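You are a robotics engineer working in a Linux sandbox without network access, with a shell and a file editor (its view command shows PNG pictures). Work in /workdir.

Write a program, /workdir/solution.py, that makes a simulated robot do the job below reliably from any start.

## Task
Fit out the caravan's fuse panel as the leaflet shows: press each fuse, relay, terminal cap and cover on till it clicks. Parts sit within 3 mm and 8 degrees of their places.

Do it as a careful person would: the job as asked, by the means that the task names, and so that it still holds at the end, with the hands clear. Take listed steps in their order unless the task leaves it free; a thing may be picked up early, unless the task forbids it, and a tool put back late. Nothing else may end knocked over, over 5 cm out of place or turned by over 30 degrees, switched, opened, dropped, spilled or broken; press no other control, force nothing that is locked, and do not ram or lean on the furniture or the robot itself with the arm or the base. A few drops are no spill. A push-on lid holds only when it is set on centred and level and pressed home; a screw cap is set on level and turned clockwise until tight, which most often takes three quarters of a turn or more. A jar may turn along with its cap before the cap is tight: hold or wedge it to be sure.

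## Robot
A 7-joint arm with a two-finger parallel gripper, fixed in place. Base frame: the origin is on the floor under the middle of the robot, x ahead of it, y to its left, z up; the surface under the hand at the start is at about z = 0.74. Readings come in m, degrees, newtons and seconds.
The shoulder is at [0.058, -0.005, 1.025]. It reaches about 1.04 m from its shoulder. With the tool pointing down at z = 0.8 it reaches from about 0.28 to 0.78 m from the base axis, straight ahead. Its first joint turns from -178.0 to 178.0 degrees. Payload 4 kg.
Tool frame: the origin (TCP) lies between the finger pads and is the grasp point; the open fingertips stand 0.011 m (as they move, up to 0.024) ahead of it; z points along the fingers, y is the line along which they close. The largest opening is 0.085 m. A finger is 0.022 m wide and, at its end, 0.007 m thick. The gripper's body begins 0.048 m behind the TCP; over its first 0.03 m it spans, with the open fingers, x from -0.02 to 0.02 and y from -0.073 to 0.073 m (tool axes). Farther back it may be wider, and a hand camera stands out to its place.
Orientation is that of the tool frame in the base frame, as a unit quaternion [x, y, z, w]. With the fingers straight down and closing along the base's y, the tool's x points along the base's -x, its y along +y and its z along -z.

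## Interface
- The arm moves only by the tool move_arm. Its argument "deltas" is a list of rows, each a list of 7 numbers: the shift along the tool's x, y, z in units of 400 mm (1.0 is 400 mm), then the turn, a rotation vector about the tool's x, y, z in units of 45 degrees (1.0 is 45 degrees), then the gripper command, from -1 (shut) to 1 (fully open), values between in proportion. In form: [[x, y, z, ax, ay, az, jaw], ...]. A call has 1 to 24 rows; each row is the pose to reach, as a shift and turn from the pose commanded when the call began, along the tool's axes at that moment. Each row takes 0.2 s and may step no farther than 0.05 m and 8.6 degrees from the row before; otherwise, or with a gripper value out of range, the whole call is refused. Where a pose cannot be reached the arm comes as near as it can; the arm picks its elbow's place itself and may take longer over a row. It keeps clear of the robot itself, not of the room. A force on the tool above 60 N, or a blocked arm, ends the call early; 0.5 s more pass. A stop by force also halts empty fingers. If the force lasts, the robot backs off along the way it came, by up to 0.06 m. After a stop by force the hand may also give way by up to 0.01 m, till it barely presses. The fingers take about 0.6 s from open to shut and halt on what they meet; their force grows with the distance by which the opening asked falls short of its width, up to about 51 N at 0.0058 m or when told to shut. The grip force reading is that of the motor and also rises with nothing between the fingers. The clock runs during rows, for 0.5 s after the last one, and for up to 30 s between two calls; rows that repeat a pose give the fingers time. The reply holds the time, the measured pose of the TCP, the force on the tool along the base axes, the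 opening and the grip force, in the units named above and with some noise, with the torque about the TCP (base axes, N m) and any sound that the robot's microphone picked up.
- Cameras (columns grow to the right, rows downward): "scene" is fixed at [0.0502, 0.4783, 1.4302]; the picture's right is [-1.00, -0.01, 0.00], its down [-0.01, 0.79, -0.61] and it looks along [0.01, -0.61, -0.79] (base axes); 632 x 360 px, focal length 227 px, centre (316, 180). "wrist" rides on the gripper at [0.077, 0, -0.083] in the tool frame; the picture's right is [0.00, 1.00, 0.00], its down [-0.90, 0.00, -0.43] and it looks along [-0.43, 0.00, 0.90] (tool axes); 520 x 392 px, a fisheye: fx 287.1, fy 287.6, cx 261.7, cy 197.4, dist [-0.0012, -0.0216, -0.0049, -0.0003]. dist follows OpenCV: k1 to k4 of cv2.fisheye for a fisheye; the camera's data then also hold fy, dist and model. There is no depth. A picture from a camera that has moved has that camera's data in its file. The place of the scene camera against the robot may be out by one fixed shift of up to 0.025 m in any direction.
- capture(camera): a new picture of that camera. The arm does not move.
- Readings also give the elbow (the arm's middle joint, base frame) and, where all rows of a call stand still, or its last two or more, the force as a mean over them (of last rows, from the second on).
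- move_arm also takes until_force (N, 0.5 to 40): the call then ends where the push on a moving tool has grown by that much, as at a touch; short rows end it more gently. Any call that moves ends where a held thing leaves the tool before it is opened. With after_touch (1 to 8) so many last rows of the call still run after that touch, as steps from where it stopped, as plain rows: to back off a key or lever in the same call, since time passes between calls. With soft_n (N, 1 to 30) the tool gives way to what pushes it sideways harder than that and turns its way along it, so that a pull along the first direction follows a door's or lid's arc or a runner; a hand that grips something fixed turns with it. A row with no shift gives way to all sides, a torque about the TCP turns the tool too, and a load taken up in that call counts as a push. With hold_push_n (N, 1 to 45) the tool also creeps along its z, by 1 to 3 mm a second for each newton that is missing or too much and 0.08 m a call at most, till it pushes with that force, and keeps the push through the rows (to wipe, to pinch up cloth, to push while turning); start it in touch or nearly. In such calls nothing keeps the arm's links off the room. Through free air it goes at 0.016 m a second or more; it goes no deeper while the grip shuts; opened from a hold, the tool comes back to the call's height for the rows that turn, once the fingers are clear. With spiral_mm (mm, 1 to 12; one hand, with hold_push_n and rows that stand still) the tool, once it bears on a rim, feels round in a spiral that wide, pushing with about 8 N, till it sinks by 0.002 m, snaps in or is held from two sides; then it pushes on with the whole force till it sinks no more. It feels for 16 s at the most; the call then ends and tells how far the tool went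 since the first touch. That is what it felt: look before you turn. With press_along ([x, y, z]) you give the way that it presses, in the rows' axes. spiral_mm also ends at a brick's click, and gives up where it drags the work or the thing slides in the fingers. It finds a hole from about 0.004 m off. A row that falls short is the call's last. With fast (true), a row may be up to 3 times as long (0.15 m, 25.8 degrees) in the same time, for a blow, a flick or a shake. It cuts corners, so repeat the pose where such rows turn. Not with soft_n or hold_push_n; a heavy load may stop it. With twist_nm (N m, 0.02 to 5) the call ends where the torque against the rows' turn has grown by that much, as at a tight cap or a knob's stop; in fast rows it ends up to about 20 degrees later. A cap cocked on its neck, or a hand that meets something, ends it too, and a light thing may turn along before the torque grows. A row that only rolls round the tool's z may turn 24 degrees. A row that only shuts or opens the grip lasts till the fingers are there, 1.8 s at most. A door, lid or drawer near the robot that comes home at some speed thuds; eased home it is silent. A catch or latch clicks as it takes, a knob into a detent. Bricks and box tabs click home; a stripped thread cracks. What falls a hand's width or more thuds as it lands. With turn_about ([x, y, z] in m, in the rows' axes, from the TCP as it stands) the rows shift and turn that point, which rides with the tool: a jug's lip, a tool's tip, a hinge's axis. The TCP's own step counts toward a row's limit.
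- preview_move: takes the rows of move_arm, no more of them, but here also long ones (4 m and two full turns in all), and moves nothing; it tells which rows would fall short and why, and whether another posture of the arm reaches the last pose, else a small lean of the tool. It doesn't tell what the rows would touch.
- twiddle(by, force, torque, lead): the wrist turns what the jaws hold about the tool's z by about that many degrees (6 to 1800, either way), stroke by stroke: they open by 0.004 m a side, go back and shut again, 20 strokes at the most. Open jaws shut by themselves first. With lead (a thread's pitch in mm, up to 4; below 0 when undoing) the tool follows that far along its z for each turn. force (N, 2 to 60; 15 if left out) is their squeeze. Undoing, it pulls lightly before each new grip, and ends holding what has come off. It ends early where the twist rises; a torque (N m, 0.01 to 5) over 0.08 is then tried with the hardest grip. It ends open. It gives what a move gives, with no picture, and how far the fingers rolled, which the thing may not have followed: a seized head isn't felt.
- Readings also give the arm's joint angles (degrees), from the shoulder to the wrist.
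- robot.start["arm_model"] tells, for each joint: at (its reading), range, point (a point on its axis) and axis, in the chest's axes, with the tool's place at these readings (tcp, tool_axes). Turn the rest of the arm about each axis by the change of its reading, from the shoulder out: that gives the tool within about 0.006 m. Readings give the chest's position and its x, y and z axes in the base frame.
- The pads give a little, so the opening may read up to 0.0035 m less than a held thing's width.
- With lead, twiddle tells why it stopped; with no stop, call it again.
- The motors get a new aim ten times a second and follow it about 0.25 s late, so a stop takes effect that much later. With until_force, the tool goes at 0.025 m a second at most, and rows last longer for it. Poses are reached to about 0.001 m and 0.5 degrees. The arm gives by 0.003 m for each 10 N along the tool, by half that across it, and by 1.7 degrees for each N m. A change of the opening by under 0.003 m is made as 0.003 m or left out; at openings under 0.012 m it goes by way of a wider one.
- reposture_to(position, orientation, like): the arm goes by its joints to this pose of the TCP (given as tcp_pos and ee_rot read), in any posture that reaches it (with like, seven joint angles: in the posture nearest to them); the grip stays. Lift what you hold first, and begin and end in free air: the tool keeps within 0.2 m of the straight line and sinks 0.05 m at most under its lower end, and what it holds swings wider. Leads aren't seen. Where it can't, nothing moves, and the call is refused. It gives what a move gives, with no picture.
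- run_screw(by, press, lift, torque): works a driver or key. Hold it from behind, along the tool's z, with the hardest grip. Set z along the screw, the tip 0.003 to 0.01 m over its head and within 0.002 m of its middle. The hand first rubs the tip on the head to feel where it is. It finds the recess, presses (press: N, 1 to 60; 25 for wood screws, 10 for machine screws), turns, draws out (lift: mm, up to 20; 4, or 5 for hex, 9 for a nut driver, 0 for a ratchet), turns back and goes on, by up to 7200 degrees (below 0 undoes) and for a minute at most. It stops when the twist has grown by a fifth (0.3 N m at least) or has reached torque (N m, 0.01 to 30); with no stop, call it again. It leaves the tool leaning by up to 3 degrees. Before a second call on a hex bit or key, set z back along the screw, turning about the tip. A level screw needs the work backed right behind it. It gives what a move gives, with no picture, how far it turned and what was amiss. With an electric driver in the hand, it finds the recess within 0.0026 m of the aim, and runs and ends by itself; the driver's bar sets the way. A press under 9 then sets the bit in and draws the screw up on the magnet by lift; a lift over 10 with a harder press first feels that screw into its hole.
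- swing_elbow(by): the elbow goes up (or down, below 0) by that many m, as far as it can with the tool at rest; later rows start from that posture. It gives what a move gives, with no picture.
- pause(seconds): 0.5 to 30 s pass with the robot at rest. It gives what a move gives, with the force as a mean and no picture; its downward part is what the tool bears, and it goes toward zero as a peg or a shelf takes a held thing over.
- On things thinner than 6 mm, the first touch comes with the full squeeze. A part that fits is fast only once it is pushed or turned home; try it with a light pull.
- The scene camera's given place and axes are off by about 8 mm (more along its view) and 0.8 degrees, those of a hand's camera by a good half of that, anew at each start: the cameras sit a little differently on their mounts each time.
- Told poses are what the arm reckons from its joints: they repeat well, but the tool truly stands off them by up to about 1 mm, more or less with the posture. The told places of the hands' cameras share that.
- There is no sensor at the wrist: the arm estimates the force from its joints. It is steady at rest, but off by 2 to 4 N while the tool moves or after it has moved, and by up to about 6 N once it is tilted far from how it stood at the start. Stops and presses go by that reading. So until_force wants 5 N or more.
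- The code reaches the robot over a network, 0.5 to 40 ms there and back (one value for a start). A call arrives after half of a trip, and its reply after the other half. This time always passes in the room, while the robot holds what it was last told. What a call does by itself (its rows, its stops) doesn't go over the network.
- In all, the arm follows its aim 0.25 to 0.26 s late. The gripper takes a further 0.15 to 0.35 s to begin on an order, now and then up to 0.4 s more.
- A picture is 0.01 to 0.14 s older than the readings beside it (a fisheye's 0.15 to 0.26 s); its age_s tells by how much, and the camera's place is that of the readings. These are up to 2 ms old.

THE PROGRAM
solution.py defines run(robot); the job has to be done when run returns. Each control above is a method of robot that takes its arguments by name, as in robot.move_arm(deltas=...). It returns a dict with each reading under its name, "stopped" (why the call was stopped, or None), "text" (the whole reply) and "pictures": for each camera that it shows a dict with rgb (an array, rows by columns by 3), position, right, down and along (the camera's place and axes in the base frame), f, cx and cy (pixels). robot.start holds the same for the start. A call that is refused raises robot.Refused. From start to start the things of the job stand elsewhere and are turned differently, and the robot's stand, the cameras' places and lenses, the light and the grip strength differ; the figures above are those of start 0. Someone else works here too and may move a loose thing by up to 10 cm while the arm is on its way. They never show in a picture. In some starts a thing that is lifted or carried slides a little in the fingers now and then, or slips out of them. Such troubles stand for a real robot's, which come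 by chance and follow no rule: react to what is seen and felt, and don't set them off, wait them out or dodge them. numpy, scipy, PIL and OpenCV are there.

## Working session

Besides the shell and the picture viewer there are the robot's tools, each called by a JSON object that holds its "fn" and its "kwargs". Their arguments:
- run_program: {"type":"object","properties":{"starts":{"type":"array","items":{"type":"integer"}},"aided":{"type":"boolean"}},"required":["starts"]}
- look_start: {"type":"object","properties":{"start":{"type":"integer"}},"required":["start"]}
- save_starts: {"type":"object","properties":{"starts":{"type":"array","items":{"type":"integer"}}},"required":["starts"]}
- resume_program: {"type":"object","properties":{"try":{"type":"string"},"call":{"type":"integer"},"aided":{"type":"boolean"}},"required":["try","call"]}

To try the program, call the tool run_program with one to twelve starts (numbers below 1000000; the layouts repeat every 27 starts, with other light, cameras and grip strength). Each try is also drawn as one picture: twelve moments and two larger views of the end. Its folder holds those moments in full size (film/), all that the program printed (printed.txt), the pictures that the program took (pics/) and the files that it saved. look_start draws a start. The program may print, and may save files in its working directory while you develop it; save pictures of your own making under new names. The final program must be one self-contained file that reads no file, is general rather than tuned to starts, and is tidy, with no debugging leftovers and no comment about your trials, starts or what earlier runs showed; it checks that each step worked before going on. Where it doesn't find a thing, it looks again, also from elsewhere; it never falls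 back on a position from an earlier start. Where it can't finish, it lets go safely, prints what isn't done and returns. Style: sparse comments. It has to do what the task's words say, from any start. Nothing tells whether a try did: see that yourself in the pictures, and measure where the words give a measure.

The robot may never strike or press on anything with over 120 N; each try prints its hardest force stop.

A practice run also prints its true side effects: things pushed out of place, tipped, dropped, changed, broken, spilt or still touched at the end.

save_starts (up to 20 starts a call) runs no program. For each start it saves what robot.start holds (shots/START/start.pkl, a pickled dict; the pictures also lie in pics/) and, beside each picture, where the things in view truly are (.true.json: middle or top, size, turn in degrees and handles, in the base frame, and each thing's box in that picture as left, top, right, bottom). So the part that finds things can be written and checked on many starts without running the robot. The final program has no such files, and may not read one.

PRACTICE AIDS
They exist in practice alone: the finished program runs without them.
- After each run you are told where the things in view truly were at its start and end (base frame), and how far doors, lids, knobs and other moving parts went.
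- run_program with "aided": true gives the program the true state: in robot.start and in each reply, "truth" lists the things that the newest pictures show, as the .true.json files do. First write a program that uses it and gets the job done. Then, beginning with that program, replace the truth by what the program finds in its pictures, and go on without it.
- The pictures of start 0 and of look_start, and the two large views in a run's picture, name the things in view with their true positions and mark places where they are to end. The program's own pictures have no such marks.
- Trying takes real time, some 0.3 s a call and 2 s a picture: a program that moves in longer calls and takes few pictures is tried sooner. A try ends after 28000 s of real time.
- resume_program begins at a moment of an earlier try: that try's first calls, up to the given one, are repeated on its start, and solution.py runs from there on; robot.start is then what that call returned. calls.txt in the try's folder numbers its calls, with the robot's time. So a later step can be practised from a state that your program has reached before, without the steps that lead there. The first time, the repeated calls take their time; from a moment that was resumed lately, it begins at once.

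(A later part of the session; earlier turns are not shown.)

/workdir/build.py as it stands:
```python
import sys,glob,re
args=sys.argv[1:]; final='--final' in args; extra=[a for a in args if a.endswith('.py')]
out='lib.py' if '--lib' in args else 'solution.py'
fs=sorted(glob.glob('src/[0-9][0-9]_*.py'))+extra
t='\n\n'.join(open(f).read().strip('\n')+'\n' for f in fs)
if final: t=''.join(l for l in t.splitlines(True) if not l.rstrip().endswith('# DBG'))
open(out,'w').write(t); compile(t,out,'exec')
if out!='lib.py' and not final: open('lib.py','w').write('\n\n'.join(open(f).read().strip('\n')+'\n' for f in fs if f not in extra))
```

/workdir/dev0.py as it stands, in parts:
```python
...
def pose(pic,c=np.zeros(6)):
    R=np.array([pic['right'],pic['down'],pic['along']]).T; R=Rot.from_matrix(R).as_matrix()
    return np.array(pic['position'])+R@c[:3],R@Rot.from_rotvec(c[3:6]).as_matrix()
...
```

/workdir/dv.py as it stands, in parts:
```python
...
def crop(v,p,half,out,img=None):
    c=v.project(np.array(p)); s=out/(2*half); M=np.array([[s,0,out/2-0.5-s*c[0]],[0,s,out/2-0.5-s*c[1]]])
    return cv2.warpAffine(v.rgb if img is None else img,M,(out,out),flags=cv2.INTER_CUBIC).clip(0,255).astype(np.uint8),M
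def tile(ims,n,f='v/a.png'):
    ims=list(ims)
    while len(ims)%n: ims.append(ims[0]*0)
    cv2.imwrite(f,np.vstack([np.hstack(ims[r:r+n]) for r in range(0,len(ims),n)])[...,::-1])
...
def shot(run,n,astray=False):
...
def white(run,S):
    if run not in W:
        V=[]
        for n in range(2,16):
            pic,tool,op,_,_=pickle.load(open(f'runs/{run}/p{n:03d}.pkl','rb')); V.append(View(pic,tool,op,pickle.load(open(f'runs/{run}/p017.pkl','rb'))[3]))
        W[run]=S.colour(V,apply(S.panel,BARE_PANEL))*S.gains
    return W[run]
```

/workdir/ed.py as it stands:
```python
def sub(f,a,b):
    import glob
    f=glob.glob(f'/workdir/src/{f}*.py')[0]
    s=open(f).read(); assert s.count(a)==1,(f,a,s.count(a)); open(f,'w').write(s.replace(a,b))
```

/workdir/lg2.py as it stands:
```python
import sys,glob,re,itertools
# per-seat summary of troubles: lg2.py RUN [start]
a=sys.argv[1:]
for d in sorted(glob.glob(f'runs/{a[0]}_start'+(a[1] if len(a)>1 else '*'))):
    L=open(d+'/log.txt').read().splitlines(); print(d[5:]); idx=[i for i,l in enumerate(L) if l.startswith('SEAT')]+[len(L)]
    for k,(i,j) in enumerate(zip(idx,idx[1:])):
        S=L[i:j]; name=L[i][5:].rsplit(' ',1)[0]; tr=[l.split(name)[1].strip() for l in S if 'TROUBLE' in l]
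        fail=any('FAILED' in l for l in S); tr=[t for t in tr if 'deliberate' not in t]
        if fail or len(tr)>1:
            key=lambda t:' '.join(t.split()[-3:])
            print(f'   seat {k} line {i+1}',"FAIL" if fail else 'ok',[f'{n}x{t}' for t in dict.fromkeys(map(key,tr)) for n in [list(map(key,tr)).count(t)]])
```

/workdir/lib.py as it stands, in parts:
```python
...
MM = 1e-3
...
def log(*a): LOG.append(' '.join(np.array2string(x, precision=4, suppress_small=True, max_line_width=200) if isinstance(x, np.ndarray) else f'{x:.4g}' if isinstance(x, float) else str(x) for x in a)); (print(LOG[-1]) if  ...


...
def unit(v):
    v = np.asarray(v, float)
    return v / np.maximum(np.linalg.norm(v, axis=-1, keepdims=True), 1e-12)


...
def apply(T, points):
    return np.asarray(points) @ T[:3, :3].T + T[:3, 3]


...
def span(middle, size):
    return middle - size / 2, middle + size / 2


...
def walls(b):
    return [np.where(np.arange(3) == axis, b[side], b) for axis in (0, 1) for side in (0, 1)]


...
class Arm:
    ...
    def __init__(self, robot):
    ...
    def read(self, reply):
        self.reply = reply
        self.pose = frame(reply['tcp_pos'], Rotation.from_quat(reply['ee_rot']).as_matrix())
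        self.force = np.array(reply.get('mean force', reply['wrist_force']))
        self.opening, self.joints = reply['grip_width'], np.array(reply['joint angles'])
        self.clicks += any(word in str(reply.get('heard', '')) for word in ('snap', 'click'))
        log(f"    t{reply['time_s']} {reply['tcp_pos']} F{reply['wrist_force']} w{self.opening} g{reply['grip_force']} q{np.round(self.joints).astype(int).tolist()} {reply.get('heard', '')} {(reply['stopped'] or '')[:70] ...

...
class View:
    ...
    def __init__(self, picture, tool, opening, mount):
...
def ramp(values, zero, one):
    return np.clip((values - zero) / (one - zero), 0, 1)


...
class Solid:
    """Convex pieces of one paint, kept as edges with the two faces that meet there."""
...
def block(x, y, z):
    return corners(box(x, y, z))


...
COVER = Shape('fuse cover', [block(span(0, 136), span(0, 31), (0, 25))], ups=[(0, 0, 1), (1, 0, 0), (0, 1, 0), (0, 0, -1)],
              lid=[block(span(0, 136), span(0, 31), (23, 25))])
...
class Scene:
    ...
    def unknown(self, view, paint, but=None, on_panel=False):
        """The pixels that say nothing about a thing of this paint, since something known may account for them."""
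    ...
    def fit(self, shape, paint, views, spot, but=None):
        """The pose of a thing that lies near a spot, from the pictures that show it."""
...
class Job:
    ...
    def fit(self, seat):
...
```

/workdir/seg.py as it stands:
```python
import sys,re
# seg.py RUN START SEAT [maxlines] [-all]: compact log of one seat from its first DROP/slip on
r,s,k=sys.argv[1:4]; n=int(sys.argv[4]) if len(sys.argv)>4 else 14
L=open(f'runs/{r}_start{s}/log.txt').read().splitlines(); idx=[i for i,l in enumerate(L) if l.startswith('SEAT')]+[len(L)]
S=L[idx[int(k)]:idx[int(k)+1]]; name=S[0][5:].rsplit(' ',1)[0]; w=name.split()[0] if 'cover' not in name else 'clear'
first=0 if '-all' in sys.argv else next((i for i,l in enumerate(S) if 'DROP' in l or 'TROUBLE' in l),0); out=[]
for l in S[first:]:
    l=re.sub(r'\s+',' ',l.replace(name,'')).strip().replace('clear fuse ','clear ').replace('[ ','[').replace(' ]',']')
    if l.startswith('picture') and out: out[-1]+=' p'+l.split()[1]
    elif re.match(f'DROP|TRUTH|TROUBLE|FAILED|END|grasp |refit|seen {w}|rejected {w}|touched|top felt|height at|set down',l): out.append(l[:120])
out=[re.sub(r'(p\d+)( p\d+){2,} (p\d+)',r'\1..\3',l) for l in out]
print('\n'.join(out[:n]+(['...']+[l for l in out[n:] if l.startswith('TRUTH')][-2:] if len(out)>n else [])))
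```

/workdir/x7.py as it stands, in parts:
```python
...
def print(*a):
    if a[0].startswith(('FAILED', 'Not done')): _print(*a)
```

```bash
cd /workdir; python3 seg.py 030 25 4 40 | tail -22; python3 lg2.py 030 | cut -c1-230
```

```text
DROP 5.126 [0.4743 0.0417 0.8257] [0.0084 -0.0756 0.0857]
TROUBLE deliberate drop p48..p51
seen yellow fuse at [0.4033 0.1176 0.7426] yaw 106.6 up [1. 0. 0.05] q 0.75 n 385
seen yellow fuse at [0.3638 -0.0663 0.7426] yaw -4.2 up [1. 0. 0.05] q 0.77 n 218 p52 p53
seen yellow fuse at [0.4034 0.1165 0.7426] yaw 108.8 up [1. 0. 0.05] q 0.86 n 1652 p54
refit yellow fuse at [0.4028 0.1181 0.7426] yaw 109.3 up [1. 0. 0.05] q 0.84 n 660 moved [-0.5668 1.6755 0.]
grasp fuse to stage cost 1.9 axis 1 lean 0 roll -89 [0.4038 0.1153 0.7643] 0.0291 True
height at grasp -0.6945
set down at height -0.1945 p55
refit yellow fuse at [0.4315 0.102 0.7426] yaw -63.0 up [1. 0. 0.05] q 0.84 n 621 moved [-0.2755 -0.7417 0.]
grasp fuse direct cost 6.4 axis 1 lean 65 roll -81 [0.4219 0.1208 0.7602] 0.0291 True
height at grasp -0.3367 p56
touched -1.878 over the mouth [-0.7 0.8 4.6]
top felt 2.9
END height -0.2 clicks 1
030_start0
   seat 9 line 1560 FAIL ['22xthere; nothing moved)']
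   seat 11 line 2029 FAIL ['22xthere; nothing moved)']
   seat 15 line 2930 ok ['1xon it squarely', '1xfingers as planned']
   seat 16 line 3150 FAIL ['1xof the fingers', '21xon it squarely']
030_start1
   seat 0 line 277 ok ['2xof the fingers', '6xit was expected']
   seat 15 line 2240 ok ['1xon it squarely', '2xfingers as planned']
   seat 16 line 2428 ok ['1xof the fingers', '1xfingers as planned']
030_start14
   seat 15 line 1622 FAIL ['8xnot get through', '2xfingers as planned']
   seat 16 line 2247 FAIL ['9xfingers as planned']
030_start16
030_start18
   seat 16 line 2031 ok ['2xfingers as planned']
030_start21
   seat 12 line 1786 ok ['5xon it squarely', '5xdown on something', '1xof the fingers', '1xit was expected']
030_start23
   seat 5 line 1028 ok ['1xon it squarely', '1xof the fingers']
   seat 7 line 1226 ok ['1xof the fingers', '1xdid not click']
   seat 9 line 1619 ok ['3xof the fingers']
   seat 15 line 2152 ok ['2xfingers as planned']
030_start24
   seat 15 line 2167 ok ['1xit was expected', '1xfingers as planned']
030_start25
   seat 8 line 1026 ok ['3xroom beside it']
   seat 15 line 1663 ok ['2xfingers as planned']
030_start28
   seat 15 line 2105 ok ['4xfingers as planned', '2xnot get through', '1xit was expected']
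   seat 16 line 2375 ok ['2xfingers as planned']
030_start29
   seat 12 line 1518 ok ['2xof the fingers', '1xon it squarely']
   seat 15 line 1766 ok ['2xfingers as planned']
030_start39
   seat 7 line 1241 ok ['2xof the fingers']
   seat 12 line 1737 ok ['2xof the fingers']
   seat 15 line 1986 ok ['1xit was expected', '1xnot get through', '2xfingers as planned']
```

```bash
cd /workdir && python3 seg.py 030 25 8 30 | cut -c1-130; grep -n "drag" runs/030_start*/log.txt | cut -c1-170
```

```text
DROP 22.02 [0.4956 0.0772 0.8313] [-0.0272 -0.0542 0.0913]
TROUBLE deliberate drop p89..p92
seen yellow fuse at [0.5784 0.0664 0.7781] yaw 0.6 up [1. 0. 0.05] q 0.81 n 678 p93 p94
rejected yellow [([0.573, 0.063, 0.771], np.float64(0.37)), ([0.574, 0.064, 0.778], np.float64(0.32))]
rejected yellow [([0.573, 0.063, 0.771], np.float64(0.38)), ([0.574, 0.064, 0.778], np.float64(0.32))]
rejected yellow [([0.573, 0.063, 0.771], np.float64(0.37)), ([0.574, 0.064, 0.778], np.float64(0.32))]
rejected yellow [([0.573, 0.063, 0.771], np.float64(0.38)), ([0.574, 0.064, 0.778], np.float64(0.32))]
TROUBLE the fingers have no room beside it p95 p96
rejected yellow [([0.573, 0.063, 0.771], np.float64(0.32)), ([0.575, 0.064, 0.778], np.float64(0.29))]
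rejected yellow [([0.573, 0.063, 0.771], np.float64(0.32)), ([0.575, 0.064, 0.778], np.float64(0.29))]
rejected yellow [([0.573, 0.063, 0.771], np.float64(0.32)), ([0.575, 0.064, 0.778], np.float64(0.29))]
rejected yellow [([0.573, 0.063, 0.771], np.float64(0.32)), ([0.575, 0.064, 0.778], np.float64(0.29))]
TROUBLE the fingers have no room beside it p97 p98
rejected yellow [([0.573, 0.064, 0.771], np.float64(0.45)), ([0.574, 0.064, 0.778], np.float64(0.43))]
rejected yellow [([0.573, 0.064, 0.771], np.float64(0.45)), ([0.574, 0.064, 0.778], np.float64(0.43))]
rejected yellow [([0.573, 0.064, 0.771], np.float64(0.45)), ([0.574, 0.064, 0.778], np.float64(0.43))]
rejected yellow [([0.573, 0.064, 0.771], np.float64(0.45)), ([0.574, 0.064, 0.778], np.float64(0.43))]
TROUBLE the fingers have no room beside it p99 p100
rejected yellow [([0.573, 0.065, 0.771], np.float64(0.4)), ([0.575, 0.064, 0.778], np.float64(0.42))]
rejected yellow [([0.573, 0.065, 0.771], np.float64(0.4)), ([0.575, 0.065, 0.778], np.float64(0.42))]
rejected yellow [([0.573, 0.065, 0.771], np.float64(0.4)), ([0.575, 0.064, 0.778], np.float64(0.42))]
rejected yellow [([0.573, 0.065, 0.771], np.float64(0.4)), ([0.575, 0.065, 0.778], np.float64(0.42))] p101
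refit yellow fuse at [0.5778 0.0671 0.7781] yaw -1.1 up [1. 0. 0.05] q 0.87 n 429 moved [0.0746 2.6889 0.]
grasp lump to stage cost 3.9 axis 1 lean 0 roll -87 [0.5778 0.0612 0.7995] 0.03529 True
height at grasp -3.357
set down at height 8.043 p102 p103
seen yellow fuse at [0.4167 0.0384 0.7426] yaw 91.0 up [1. 0. 0.05] q 0.85 n 1592 p104
refit yellow fuse at [0.4166 0.0392 0.7426] yaw 91.1 up [1. 0. 0.05] q 0.86 n 660 moved [-0.1381 0.7883 0.]
grasp fuse to stage cost 2.0 axis 1 lean 0 roll -95 [0.4166 0.0362 0.7643] 0.0291 True
height at grasp -0.6945
...
runs/030_start25/log.txt:768:  drag blue fuse at [ 0.5682 -0.0983  0.7426] yaw -73.0 up [1.   0.   0.05] q 0.88 n 1324 [ 0.0283 -0.0283  0.    ]
```

```bash
cd /workdir && sed -n 1560,2029p runs/030_start0/log.txt | grep -n -B14 -m1 "nothing moved" | cut -c1-260
```

```text
14-    ended early: ] joints allow a turn about the tool's z of: [300.0, -90.0] 
15-   height at grasp -0.1945
16-    t771.6 [0.4661, -0.2957, 0.7646] F[-1.7, 0.7, 1.2] w0.0192 g50.6 q[-51, 49, -24, 94, -153, -43, 113]  
17-    t772.5 [0.4654, -0.295, 0.7935] F[-0.7, 1.3, -0.5] w0.0192 g50.6 q[-52, 46, -26, 93, -154, -47, 113]  
18-    t777.8 [0.4193, 0.0248, 0.7928] F[-0.1, 0.9, 0.1] w0.0192 g51.3 q[-35, 101, -116, 121, -94, -117, 175]  
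19-    ended early: out of reach, approached as far as the arm can: row 21 (row 21: joint 6, 7 at its end (1 is at the shoulder); short by 0.009 m and 5.0 degrees) joints allow a turn about the tool's z of: [360.0, 0.0] 
20-    missed by [-40.6  -2.2   1.5] [-0.2 -0.1 21.2]
21-    t778.7 [0.4202, 0.0248, 0.8185] F[0.0, 1.4, -0.6] w0.0192 g50.3 q[-36, 94, -114, 119, -98, -114, 175]  
22-    t780.1 [0.4192, 0.0263, 0.9416] F[-0.3, 0.1, 0.8] w0.0192 g51.0 q[-35, 80, -124, 110, -113, -118, 176]  
23-    ended early:  out of reach, approached as far as the arm can: row 4 (row 4: joint 6, 7 at its end (1 is at the shoulder); short by 0.025 m and 0.0 degrees) joints allow a turn about the tool's z of: [360.0, 0.0] 
24-    missed by [ 1.8 -1.3 98.4] [0. 0. 0.]
25-    t780.8 [0.42, 0.027, 0.9465] F[0.4, 0.9, 0.7] w0.0192 g50.8 q[-34, 80, -124, 109, -113, -118, 176]  
26-    ended early: 9] out of reach, approached as far as the arm can: row 1 (row 1: joint 6, 7 at its end (1 is at the shoulder); short by 0.029 m and 0.0 degrees) joints allow a turn about the tool's z of: [360.0, 0.0] 
27-    missed by [ -4.5 -28.8  93.5] [0. 0. 0.]
28:  TROUBLE red fuse in place 5 of the front row a change of posture was refused (it found no way there; nothing moved)
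```

```bash
cd /workdir && python3 - <<'EOF'
import re,glob
for f in sorted(glob.glob('runs/0[23][0-9]_start*/log.txt')):
    if int(f[5:8])<23: continue
    L=open(f).read().splitlines(); prev=1; n=0
    for i,l in enumerate(L):
        m=re.search(r' q\[(.*?)\]',l)
        if m:
            q=[int(x) for x in m.group(1).split(',')]
            if q[5]<0 and prev>0: 
                n+=1
                if n<2: print(f[5:-8],i+1,q,[x for x in L[:i] if x.startswith('SEAT')][-1][5:40])
            prev=q[5] or 1
EOF
```

```text
024_start18 79 [13, 36, 26, 117, -35, -3, -50] red terminal cap 46.1
024_start20 72 [-17, 32, 6, 119, -38, -3, -30] red terminal cap 45.8
024_start21 82 [-31, 35, -10, 116, -42, -8, -22] red terminal cap 45.9
024_start24 86 [-11, 28, -12, 124, -49, -4, -38] red terminal cap 48
025_start1 1009 [-93, 42, -53, 128, -66, -16, -39] yellow fuse in place 4 of the front
025_start16 394 [-67, 22, -36, 118, -129, -14, 13] yellow fuse in place 5 of the back 
025_start20 1970 [16, 37, 37, 120, 5, -6, -68] black terminal cap 1597
027_start5 1060 [-57, 30, -29, 130, -56, -15, -66] orange fuse in place 3 of the front
030_start0 1357 [-42, 34, -55, 130, -98, -7, -28] orange fuse in place 3 of the front
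030_start14 366 [-23, 34, -37, 127, -59, -2, -36] orange fuse in place 2 of the back 
```

```bash
cd /workdir && sed -n 1350,1372p runs/030_start0/log.txt | sed -E 's/F\[.*\] w([0-9.]+) g[0-9.]+/w\1/' | cut -c1-150; echo; awk 'NR>1372 && NR<1600 && / q\[/' runs/030_start0/log.txt | sed -E 's/F\[.*\] w([0-9.]+) g[0-9.]+//' | awk 'NR%14==0' | cut -c1-100;  sed -n 1588,1596p runs/030_start0/log.txt | cut -c1-200
```

```text
    t573.3 [0.4238, 0.1297, 0.7603] w0.0192 q[84, 78, 48, 95, 4, 59, -125]  
    t575.5 [0.4239, 0.1287, 0.8762] w0.0192 q[87, 66, 55, 100, 10, 65, -119]  
    t579.2 [0.5056, 0.0669, 0.8786] w0.0192 q[-22, 25, -18, 127, -73, 18, -51]  
    t580.2 [0.5051, 0.0671, 0.8434] w0.0192 q[-27, 32, -26, 129, -98, 11, -24]  
  DROP 12.97 [0.5192 0.0813 0.8277] [-0.0816 -0.0313  0.0877]
    t582.1 [0.4866, 0.1021, 0.8527] w0.0605 q[-18, 28, -21, 133, -111, 13, -17]  
  TROUBLE orange fuse in place 3 of the front row deliberate drop
    t583.2 [0.4869, 0.1014, 0.8769] w0.0605 q[-42, 34, -55, 130, -98, -7, -28]  
    t584.3 [0.4868, 0.1017, 0.9268] w0.0605 q[-55, 38, -78, 126, -118, -24, -11]  
    t588.6 [0.4669, 0.1074, 0.9195] w0.0851 q[-34, 56, -94, 111, -114, -78, 113]  
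    t590.5 [0.4669, 0.1077, 0.805] w0.0851 q[-30, 66, -82, 119, -98, -69, 103]  
    t593.6 [0.4671, 0.1078, 0.8051] w0.0851 q[1, 33, -19, 120, -148, -22, 144]  
   picture 79
    t594.9 [0.4796, 0.0383, 0.8048] w0.0851 q[-15, 34, -27, 120, -143, -23, 150]  
   picture 80
   seen orange fuse at [0.4585 0.08   0.7426] yaw 111.3 up [1.   0.   0.05] q 0.75 n 1132
    t596.4 [0.4141, 0.0321, 0.8167] w0.0851 q[-22, 34, -38, 121, -145, -37, 151]  
   picture 81
    t597.7 [0.4005, 0.1013, 0.8153] w0.0851 q[-10, 34, -38, 121, -145, -37, 139]  
   picture 82
   seen orange fuse at [0.4584 0.08   0.7426] yaw 111.7 up [1.   0.   0.05] q 0.80 n 1414
    t601.9 [0.4561, 0.0792, 0.8214] w0.0288 q[-18, 39, -43, 111, -142, -44, 155]  
   picture 83

    t627.5 [0.4175, 0.0426, 0.7946]  q[-26, 41, -47, 121, -131, -40, 132]  
    t650.3 [0.5211, 0.039, 0.8035]  q[-40, 54, -51, 100, -155, -43, 74]  
    t664.4 [0.7227, -0.2658, 0.8112]  q[-42, 65, -50, 67, -119, -53, 142]  
    t687.6 [0.396, 0.143, 0.7913]  q[60, 63, 4, 94, -141, -79, 19]  
    t710.9 [0.4378, 0.0999, 0.8047]  q[-8, 33, -30, 125, -135, -21, 142]  
    t733.7 [0.4076, 0.1009, 0.7598]  q[51, 67, -3, 98, -132, -77, 11]  stopped in row 4: the force o
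    t752.2 [0.5202, 0.0301, 0.817]  q[-21, 44, -39, 100, -144, -49, 55]  stopped in row 5: the force
    t772.5 [0.4654, -0.295, 0.7935]  q[-52, 46, -26, 93, -154, -47, 113]  
    t781.7 [0.4179, 0.0284, 0.9645] F[0.3, 0.8, -0.8] w0.0192 g50.6 q[-35, 77, -125, 108, -115, -118, 175]  
    ended early: 2] out of reach, approached as far as the arm can: row 2 (row 2: joint 6, 7 at its end (1 is at the shoulder); short by 0.007 m and 0.0 degrees) joints allow a turn about the tool's z
    missed by [ 1.  -2.3  7. ] [-0.5  0.   0.5]
    t782.7 [0.4162, 0.0334, 0.9452] F[-0.5, 0.3, -0.2] w0.0192 g50.5 q[-34, 80, -124, 110, -114, -117, 175]  
    ended early: ] out of reach, approached as far as the arm can: row 1 (row 1: joint 6, 7 at its end (1 is at the shoulder); short by 0.009 m and 1.0 degrees) joints allow a turn about the tool's z 
    missed by [ -32.4   -3.7 -150.8] [-0.4 -0.2 19.7]
    t783.6 [0.4144, 0.0352, 0.9638] F[1.0, 1.6, -0.6] w0.0192 g50.5 q[-34, 77, -125, 108, -115, -118, 176]  
    ended early: 8] out of reach, approached as far as the arm can: row 2 (row 2: joint 6, 7 at its end (1 is at the shoulder); short by 0.007 m and 0.0 degrees) joints allow a turn about the tool's z
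    missed by [ 1.5 -2.1  6.4] [0. 0. 0.]
```

```bash
cd /workdir && python3 seg.py 030 0 16 16 | cut -c1-130; echo; python3 seg.py 030 14 15 44 | cut -c1-130
```

```text
TROUBLE the part slipped out of the fingers p182 p183
seen clear cover at [0.5987 0.2319 0.7525] yaw 121.0 up [0. 0. 1.] q 0.93 n 28000 p184
refit clear cover at [0.5964 0.2339 0.7525] yaw 123.0 up [0. 0. 1.] q 0.68 n 9144 moved [-2.3037 2.0632 0.]
grasp fuse cover direct cost 0.3 axis 1 lean 0 roll -81 [0.5964 0.2339 0.7726] 0.041 False
height at grasp -0.4846
TROUBLE the fingers did not close on it squarely p185 p186
seen clear cover at [0.5987 0.2311 0.7525] yaw 120.8 up [0. 0. 1.] q 0.91 n 28228 p187
refit clear cover at [0.5969 0.2305 0.7525] yaw 120.9 up [0. 0. 1.] q 0.67 n 9504 moved [-1.8504 -0.5805 0.]
grasp fuse cover direct cost 1.0 axis 1 lean 0 roll 98 [0.5987 0.2311 0.7726] 0.041 False
height at grasp -0.5846
TROUBLE the fingers did not close on it squarely p188 p189
seen clear cover at [0.5987 0.2313 0.7525] yaw 120.9 up [0. 0. 1.] q 0.91 n 28209 p190
refit clear cover at [0.5954 0.2356 0.7525] yaw 122.8 up [0. 0. 1.] q 0.72 n 7921 moved [-3.3102 4.306 0.]
grasp fuse cover direct cost 1.3 axis 1 lean 24 roll -82 [0.5902 0.2437 0.775] 0.041 False
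height at grasp -0.1197
TROUBLE the fingers did not close on it squarely p191 p192
...
TRUTH fuse cover [0.58, 0.056, 0.781] -90 0 [0.768, 0.793]

DROP 14.82 [0.5595 0.1121 0.8254] [-0.0617 0.0103 0.0854]
TROUBLE deliberate drop p140 p141
rejected clear []
rejected clear [] p142..p153
rejected clear []
rejected clear []
rejected clear []
seen clear cover at [0.6258 0.4671 0.7525] yaw 86.3 up [0. 0. 1.] q 0.93 n 5563
rejected clear []
rejected clear []
rejected clear []
rejected clear []
rejected clear []
seen clear cover at [0.5516 0.1108 0.7856] yaw -89.9 up [0. 0.05 -1.] q 0.47 n 3043
rejected clear []
rejected clear []
rejected clear []
rejected clear []
rejected clear []
rejected clear []
rejected clear []
rejected clear []
rejected clear []
rejected clear []
rejected clear []
rejected clear []
rejected clear []
rejected clear []
rejected clear []
rejected clear []
rejected clear []
rejected clear []
rejected clear []
rejected clear []
rejected clear []
rejected clear []
rejected clear []
rejected clear [] p154..p159
seen clear cover at [0.6264 0.4664 0.7525] yaw 86.2 up [0. 0. 1.] q 0.96 n 36016 p160
refit clear cover at [0.6261 0.468 0.7525] yaw 86.1 up [0. 0. 1.] q 0.95 n 11543 moved [-0.23 1.565 0.]
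grasp fuse cover direct cost 1.1 axis 1 lean 12 roll -133 [0.626 0.4615 0.7744] 0.041 False
height at grasp -0.1563
TROUBLE the arm did not get through
set down at height -0.2013 p161 p162
...
TRUTH fuse cover [0.413, 0.073, 0.752] 101 180 [0.74, 0.765]
```

```bash
cd /workdir && python3 seg.py 030 14 15 400 | grep -v "^rejected clear \[\]$" | sed -n 11,200p | grep -v -E "^(refit|height at)" | cut -c1-112 | head -48; echo; python3 seg.py 030 14 16 400 | grep -v -E "^(rejected|refit|height at)" | cut -c1-112 | head -30
```

```text
TROUBLE the arm did not get through
set down at height -0.2013 p161 p162
seen clear cover at [0.429 0.1106 0.7525] yaw 93.7 up [0. 0. 1.] q 0.96 n 37186 p163
grasp fuse cover direct cost 0.4 axis 1 lean 0 roll -103 [0.429 0.1106 0.7726] 0.041 False
TROUBLE the arm did not get through
set down at height 0.2 p164
grasp fuse cover to stage cost 2.2 axis 1 lean 25 roll -102 [0.4294 0.1024 0.772] 0.041 False
set down at height -2.967 p165
grasp fuse cover to stage cost 3.0 axis 1 lean 65 roll 92 [0.4334 0.0951 0.8179] 0.041 False
set down at height 0.3251 p166
grasp fuse cover direct cost 0.6 axis 1 lean 0 roll -90 [0.4127 0.0723 0.7726] 0.041 False
TROUBLE the arm did not get through
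set down at height -0.199 p167 p168
seen clear cover at [0.4284 0.1095 0.7525] yaw 93.9 up [0. 0. 1.] q 0.66 n 36676 p169
grasp fuse cover direct cost 0.4 axis 1 lean 0 roll -103 [0.4284 0.1095 0.7726] 0.041 False
TROUBLE the arm did not get through
set down at height -0.2 p170
grasp fuse cover to stage cost 2.2 axis 1 lean 25 roll -102 [0.4297 0.0999 0.772] 0.041 False
set down at height -0.3673 p171
grasp fuse cover to stage cost 3.0 axis 1 lean 65 roll 92 [0.4334 0.0951 0.8179] 0.041 False
set down at height 0.2251 p172
grasp fuse cover direct cost 0.6 axis 1 lean 0 roll -90 [0.4127 0.0723 0.7726] 0.041 False
TROUBLE the arm did not get through
set down at height -0.3002 p173 p174
seen clear cover at [0.4291 0.1091 0.7525] yaw 93.7 up [0. 0. 1.] q 0.96 n 36849 p175
grasp fuse cover direct cost 0.4 axis 1 lean 0 roll -103 [0.4291 0.1091 0.7726] 0.041 False
TROUBLE the arm did not get through
set down at height -0.1009 p176
grasp fuse cover to stage cost 2.2 axis 1 lean 25 roll -102 [0.4284 0.1016 0.772] 0.041 False
set down at height -1.367 p177
grasp fuse cover to stage cost 3.0 axis 1 lean 65 roll 92 [0.4334 0.0951 0.8179] 0.041 False
set down at height 1.125 p178
grasp fuse cover direct cost 0.6 axis 1 lean 0 roll -90 [0.4127 0.0723 0.7726] 0.041 False
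TROUBLE the arm did not get through
set down at height -0.1005 p179 p180
seen clear cover at [0.4297 0.1097 0.7525] yaw 93.7 up [0. 0. 1.] q 0.68 n 37239 p181
grasp fuse cover direct cost 0.4 axis 1 lean 0 roll -103 [0.4297 0.1097 0.7726] 0.041 False
TROUBLE the arm did not get through
set down at height -0.3984 p182
grasp fuse cover to stage cost 2.2 axis 1 lean 25 roll -103 [0.4301 0.103 0.772] 0.041 False
set down at height -2.867 p183
grasp fuse cover to stage cost 3.0 axis 1 lean 65 roll 92 [0.4334 0.0951 0.8179] 0.041 False
set down at height 1.125 p184
grasp fuse cover direct cost 0.6 axis 1 lean 0 roll -90 [0.4127 0.0723 0.7726] 0.041 False
touched 16.9 over the mouth [1.1 1.6 24.1]
TROUBLE it does not sit in the fingers as planned
set down at height -0.2999 p186 p187
seen clear cover at [0.428 0.1102 0.7525] yaw 93.4 up [0. 0. 1.] q 0.96 n 36863 p188

DROP 2.333 [0.5041 0.0967 0.8244] [-0.0462 -0.0451 0.0844]
TROUBLE deliberate drop p212 p213
seen clear cover at [0.4665 0.0901 0.7832] yaw 177.7 up [-0.45 0.89 -0.01] q 0.68 n 25895 p214
grasp fuse cover to stage cost 4.2 axis 2 lean 1 roll -15 [0.4642 0.0909 0.8005] 0.035 False
set down at height -3.785 p215 p216 p217
grasp fuse cover to stage cost 7.3 axis 1 lean 25 roll 0 [0.4498 0.127 0.833] 0.041 False
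set down at height -1.867 p218
grasp fuse cover direct cost 0.6 axis 1 lean 0 roll -90 [0.4108 0.0813 0.7726] 0.041 False
touched 12.5 over the mouth [0.1 -0. 19.7]
TROUBLE it does not sit in the fingers as planned
set down at height 0.09897 p220 p221
seen clear cover at [0.4264 0.1191 0.7525] yaw 94.9 up [0. 0. 1.] q 0.67 n 37147 p222
grasp fuse cover direct cost 0.4 axis 1 lean 0 roll -103 [0.4264 0.1191 0.7726] 0.041 False
touched 12.8 over the mouth [0. -0.3 20.]
TROUBLE it does not sit in the fingers as planned
set down at height 0.3995 p224
grasp fuse cover to stage cost 2.2 axis 1 lean 25 roll -102 [0.427 0.1093 0.772] 0.041 False
set down at height -0.5673 p225
grasp fuse cover to stage cost 3.0 axis 1 lean 65 roll 92 [0.4309 0.1047 0.8179] 0.041 False
set down at height 0.4251 p226
grasp fuse cover direct cost 0.6 axis 1 lean 0 roll -90 [0.4108 0.0813 0.7726] 0.041 False
touched 8.5 over the mouth [-0.6 0.3 15.7]
TROUBLE it does not sit in the fingers as planned
set down at height 0.0001183 p228 p229
seen clear cover at [0.4259 0.1187 0.7525] yaw 94.9 up [0. 0. 1.] q 0.96 n 37435 p230
grasp fuse cover direct cost 0.4 axis 1 lean 0 roll -103 [0.4259 0.1187 0.7726] 0.041 False
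touched 8.7 over the mouth [-0.5 -0. 15.9]
TROUBLE it does not sit in the fingers as planned
set down at height -0.3001 p232
grasp fuse cover to stage cost 2.2 axis 1 lean 25 roll -102 [0.427 0.1093 0.772] 0.041 False
```

```bash
cd /workdir && python3 build.py --lib && cat > e30.py <<'EOF'
from dv import *
ims=[]
for a in sys.argv[1:]:
    run,n,p=a.split(':'); p=np.array([float(x) for x in p.split(',')])
    for j in (0,1):
        v,S=shot(run,int(n)+j,True); S.things=[t for t in S.things if t.fitted or t.paint!='clear']; u=S.unknown(v,'clear')
        m=np.dstack([v.paints['clear']*255*~u*v.clear,u*70+(1-v.clear)*40,v.paints['table']*120]).astype(np.float32)
        ims+=[crop(v,p,150,300)[0]]+([crop(v,p,150,300,m)[0]] if j else [])
tile(ims,6)
EOF
python3 e30.py 030_start14:161:0.429,0.11,0.75 030_start14:167:0.429,0.11,0.75 030_start0:182:0.59,0.228,0.75 030_start14:140:0.5516,0.11,0.785 027_start0:151:0.639,-0.016,0.75 030_start14:220:0.426,0.119,0.75
```

```text
(no output)
```

View /workdir/v/a.png

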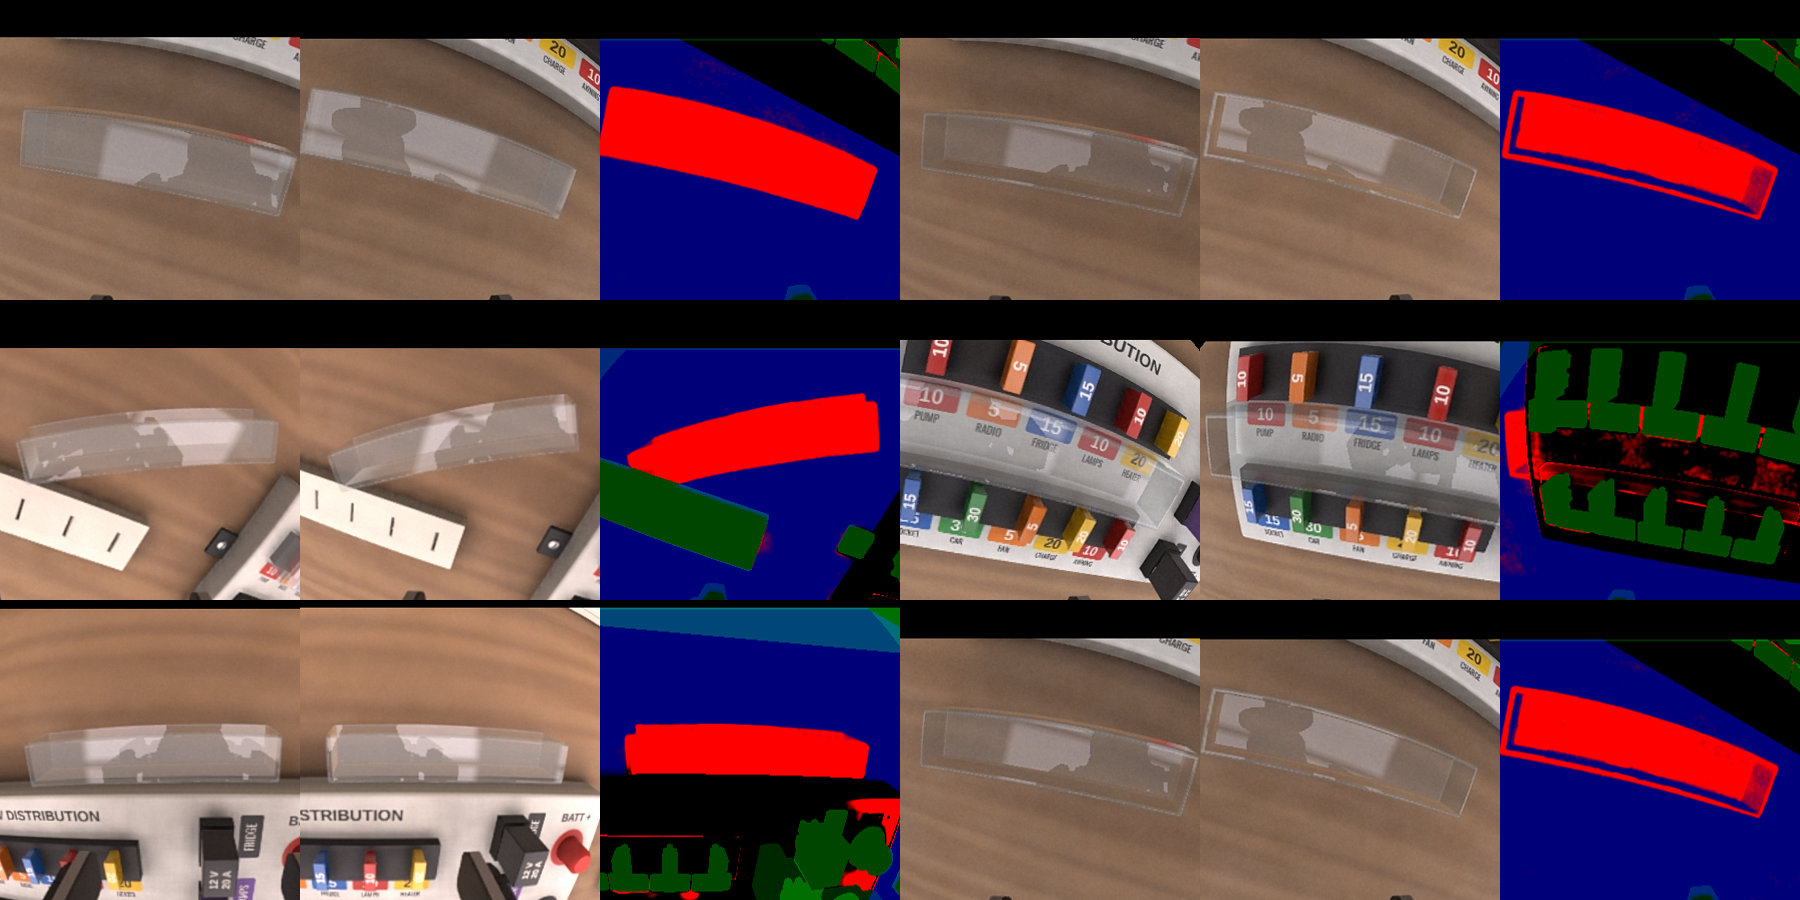

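```bash
cd /workdir
cat > e31.py <<'EOF'
# tint maps
from dv import *
ims=[]
for a in sys.argv[1:]:
    run,n=a.split(':'); v,S=shot(run,int(n),True)
    red,_,blue=cv2.split(cv2.GaussianBlur(v.rgb*S.gains,(0,0),1.5)); tint=(blue*S.white[0]/S.white[2]-red)/(red+60)
    m=cv2.applyColorMap((ramp(tint,-0.02,0.04)*255).astype(np.uint8),cv2.COLORMAP_JET)[...,::-1].astype(np.float32)
    p=apply(S.panel,[-0.06,0,0.03]); ims+=[crop(v,p,170,260)[0],crop(v,p,170,260,m)[0]]
tile(ims,6)
EOF
python3 e31.py 030_start14:140 030_start14:141 030_start14:157 025_start18:204 025_start15:151 027_start18:148 027_start39:264 030_start25:93 030_start25:94
```

```text
(no output)
```

View /workdir/v/a.png

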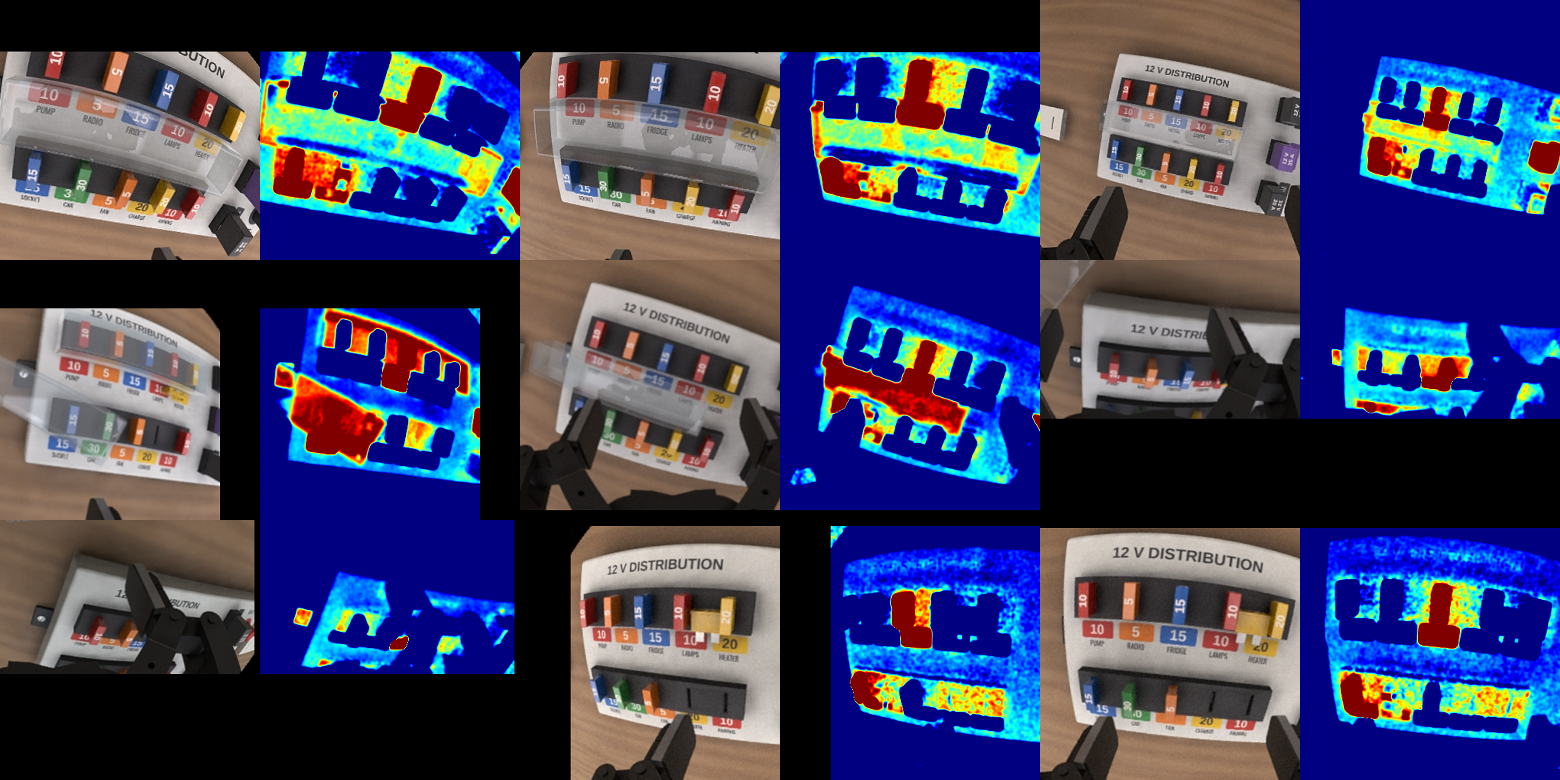

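```bash
cd /workdir && cat > e32.py <<'EOF'
# classify covers in all close inspection pairs of some runs
from dv import *
import lib,re
lib.log=lambda *a:None
def cases(runs):
    for f in sorted(sum((glob.glob(f'runs/{r}_start*/log.txt') for r in runs),[])):
        L=open(f).read().splitlines(); pics=[]; since=0; touched=False
        for l in L:
            if l.startswith('SEAT'): touched=False; cov='cover' in l
            if 'TROUBLE' in l: touched=True
            if l.strip().startswith('picture'): pics.append(int(l.split()[1]))
            m=re.match(r'\s*seen clear fuse cover at \[(.*?)\] yaw (\S+) up \[(.*?)\] q (\S+) n (\d+)',l)
            if m and pics[-1]>16 and cov and int(m.group(5))>14000:
                p=np.array([float(x) for x in m.group(1).split()])
                if p[2]<0.76: yield f[5:-8],pics[-1]-1,p,touched,m.group(3),float(m.group(4))
if __name__=='__main__':
    out=[]; last=None
    for run,n,p,touched,up,q in cases(sys.argv[1:]):
        if touched and last and last[0]==run and np.linalg.norm(last[1]-p)<0.002 and abs(last[2]-q)<0.05: continue
        last=run,p,q
        VS=[shot(run,n+j) for j in (0,1)]; S=VS[0][1]; V=[v for v,_ in VS]
        S.things=[t for t in S.things if t.fitted or t.paint!='clear' or np.linalg.norm((t.middle-p)[:2])>0.03]
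        t=S.fit(COVER,'clear',V,np.array([*p[:2],S.table])); u=t.pose[2,:3]
        out.append((run,n,p,touched,'U' if u[2]>0.9 else 'H' if u[2]<-0.9 else 'S' if abs(u[1])>0.9 else 'L',round(t.quality,2),q,np.linalg.norm((t.middle-p)[:2])/MM))
    pickle.dump(out,open('/tmp/cls.pkl','wb'))
    nom=[o for o in out if not o[3]]; print('untouched',len(nom),''.join(o[4] for o in nom),'q min',min(o[5] for o in nom),'shift',np.percentile([o[7] for o in nom],[50,90,100]).round(1))
    print([(o[0][:3]+o[0][9:],o[1],o[4],float(o[5])) for o in nom if o[4]!='U'])
    print(' '.join(f'{o[0][:3]}{o[0][9:]}:{o[1]}:{o[4]}{o[5]}' for o in out if o[3]))
EOF
cat > /tmp/ed2.py <<'EOF'
from ed import sub
sub('25', "ramp(tint, 0.014, 0.032)", "ramp(tint, 0.005, 0.015)")
sub('40', "def __init__(self, name, body, blades=(), ups=((0, 0, 1),), lid=(), spin=180):", "def __init__(self, name, body, blades=(), ups=((0, 0, 1),), lid=(), inside=(), spin=180):")
sub('40', "        self.body, self.blades, self.lid = (Solid(pieces) if pieces else None for pieces in (body, blades, lid))\n",
 "        self.body, self.blades, self.lid, self.inside = (Solid(some) if some else None for some in (body, blades, lid, inside))\n")
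sub('40', """        \"\"\"The solids that show the paint for sure, with weights. Of a clear hood these are its level walls.\"\"\"
        level = unit(poses[:, 2, :3]) ** 2
        return [(self.lid, level[:, 2]), (self.body, level[:, 1])] if self.lid else [(self.body, np.ones(len(poses)))]
""", """        \"\"\"The solids that show the paint for sure, with weights. Of a clear hood these are the faces that look up.\"\"\"
        if not self.lid:
            return [(self.body, np.ones(len(poses)))]
        _, side, top = unit(poses[:, 2, :3]).T
        return [(self.lid, np.maximum(top, 0) ** 2), (self.inside, np.minimum(top, 0) ** 2), (self.body, side ** 2)]
""")
sub('40', """              lid=[block(span(0, 136), span(0, 31), (23, 25))])
""", """              lid=[block(span(0, 136), span(0, 31), (23, 25))],
              inside=[block(span(0, 132), span(0, 27), (23, 23.2))]
              + [block(span(0, 132), span(y, 2), (0, 0.2)) for y in (-14.5, 14.5)]
              + [block(span(x, 2), span(0, 31), (0, 0.2)) for x in (-67, 67)])
""")
EOF
python3 /tmp/ed2.py && python3 build.py --lib && time python3 e32.py 026 027 029 030
```

```text
untouched 92 UUUUUUUUUUUUUUUUUUUUUUUUUUUUUUUUHUUUHUUUUUUUUUUUUUUUUUUUUUUUUUUUUUUUUUUUUHUUUUUUUUUUUUUUUUUU q min 0.84 shift [0.1 0.1 0.2]
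[('02718', 174, 'H', 0.94), ('02722', 177, 'H', 0.87), ('03014', 207, 'H', 0.96)]
02672:106:U0.95 02672:109:U0.96 02672:114:H0.94 0270:151:U0.97 0270:187:U0.9 0270:189:U0.97 0271:223:H0.95 0271:227:H0.96 0271:242:U0.78 0271:249:H0.86 02714:146:U0.96 02715:178:U0.97 02715:190:S0.84 02716:282:H0.76 02716:286:H0.9 02716:299:S0.96 02716:305:H0.9 02718:148:U0.73 02718:184:H0.96 02718:188:H0.95 02720:175:H0.94 02720:179:H0.96 02720:192:U0.74 02720:196:H0.96 02720:201:U0.98 02722:171:U0.96 02722:187:U0.7 02722:192:U0.97 02739:264:H0.92 02739:269:U0.95 02739:272:U0.95 02739:301:U0.74 02739:305:H0.91 02740:168:H0.88 02740:178:H0.86 02740:180:H0.87 02740:184:H0.89 0275:165:H0.8 0275:169:H0.91 0275:186:H0.91 0277:127:U0.91 0277:137:U0.95 02980:97:U0.94 0300:169:U0.7 0300:173:H0.85 0300:182:U0.93 0300:203:U0.93 0300:215:U0.92 0300:227:U0.92 0300:233:U0.92 0300:239:U0.93 0301:188:U0.78 0301:191:U0.73 0301:197:H0.96 0301:208:U0.97 0301:210:S0.95 0301:223:H0.97 03014:158:U0.96 03014:161:U0.96 03014:167:H0.93 03014:173:U0.96 03014:179:H0.93 03014:186:U0.96 03014:220:H0.93 03014:228:U0.96 03014:236:H0.93 03014:244:U0.95 03016:165:U0.96 03016:175:S0.97 03016:181:H0.9 03018:161:U0.81 03018:165:H0.94 03018:176:U0.93 03018:182:H0.94 03021:206:U0.95 03021:213:U0.96 03023:172:S0.88 03023:178:H0.93 03023:190:U0.97 03024:163:U0.67 03024:168:H0.9 03024:172:H0.92 03024:187:U0.95 03025:156:S0.97 03025:162:H0.93 03025:173:S0.94 03025:175:U0.85 03025:178:U0.85 03025:181:S0.87 03028:183:H0.84 03028:187:H0.93 03028:193:H0.94 03028:197:H0.94 03028:209:H0.94 03028:215:H0.93 03029:157:H0.87 03029:162:H0.93 03029:174:U0.8 03039:151:U0.76 03039:154:H0.8 03039:158:H0.92 03039:174:U0.96
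real	0m55.448s
user	0m54.280s
sys	0m0.960s
```

```bash
cd /workdir && cat > /tmp/ed3.py <<'EOF'
from ed import sub
sub('50', """        usual = rough[:, 2, :3] @ shape.ups[0] > 0.9
        rough = rough[[*np.argsort(-scores + 1e9 * ~usual)[:3], *np.argsort(-scores + 1e9 * usual)[:2]]]
""", """        rough = np.concatenate([rough[np.argsort(1e9 * (rough[:, 2, :3] @ up < 0.9) - scores)[:2 if k else 3]]
                                for k, up in enumerate(shape.ups)])
""")
EOF
python3 /tmp/ed3.py && python3 build.py --lib && time python3 e32.py 026 027 029 030 | tr ' ' '\n' | grep -E "untouched|UUU|U0\.[678]|:S" | tr '\n' ' '
```

```text
untouched UUUUUUUUUUUUUUUUUUUUUUUUUUUUUUUUHUUUHUUUUUUUUUUUUUUUUUUUUUUUUUUUUUUUUUUUUHUUUUUUUUUUUUUUUUUU 0271:242:U0.78 02715:190:S0.84 02716:299:S0.96 02718:148:U0.73 02720:192:U0.74 02739:301:U0.74 0301:188:U0.78 0301:191:U0.73 0301:210:S0.95 03016:175:S0.97 03023:172:S0.88 03025:156:S0.97 03025:173:S0.94 03025:175:U0.85 03025:178:U0.85 03025:181:S0.87 03029:174:U0.8 
real	1m7.373s
user	1m8.369s
sys	0m0.994s
```

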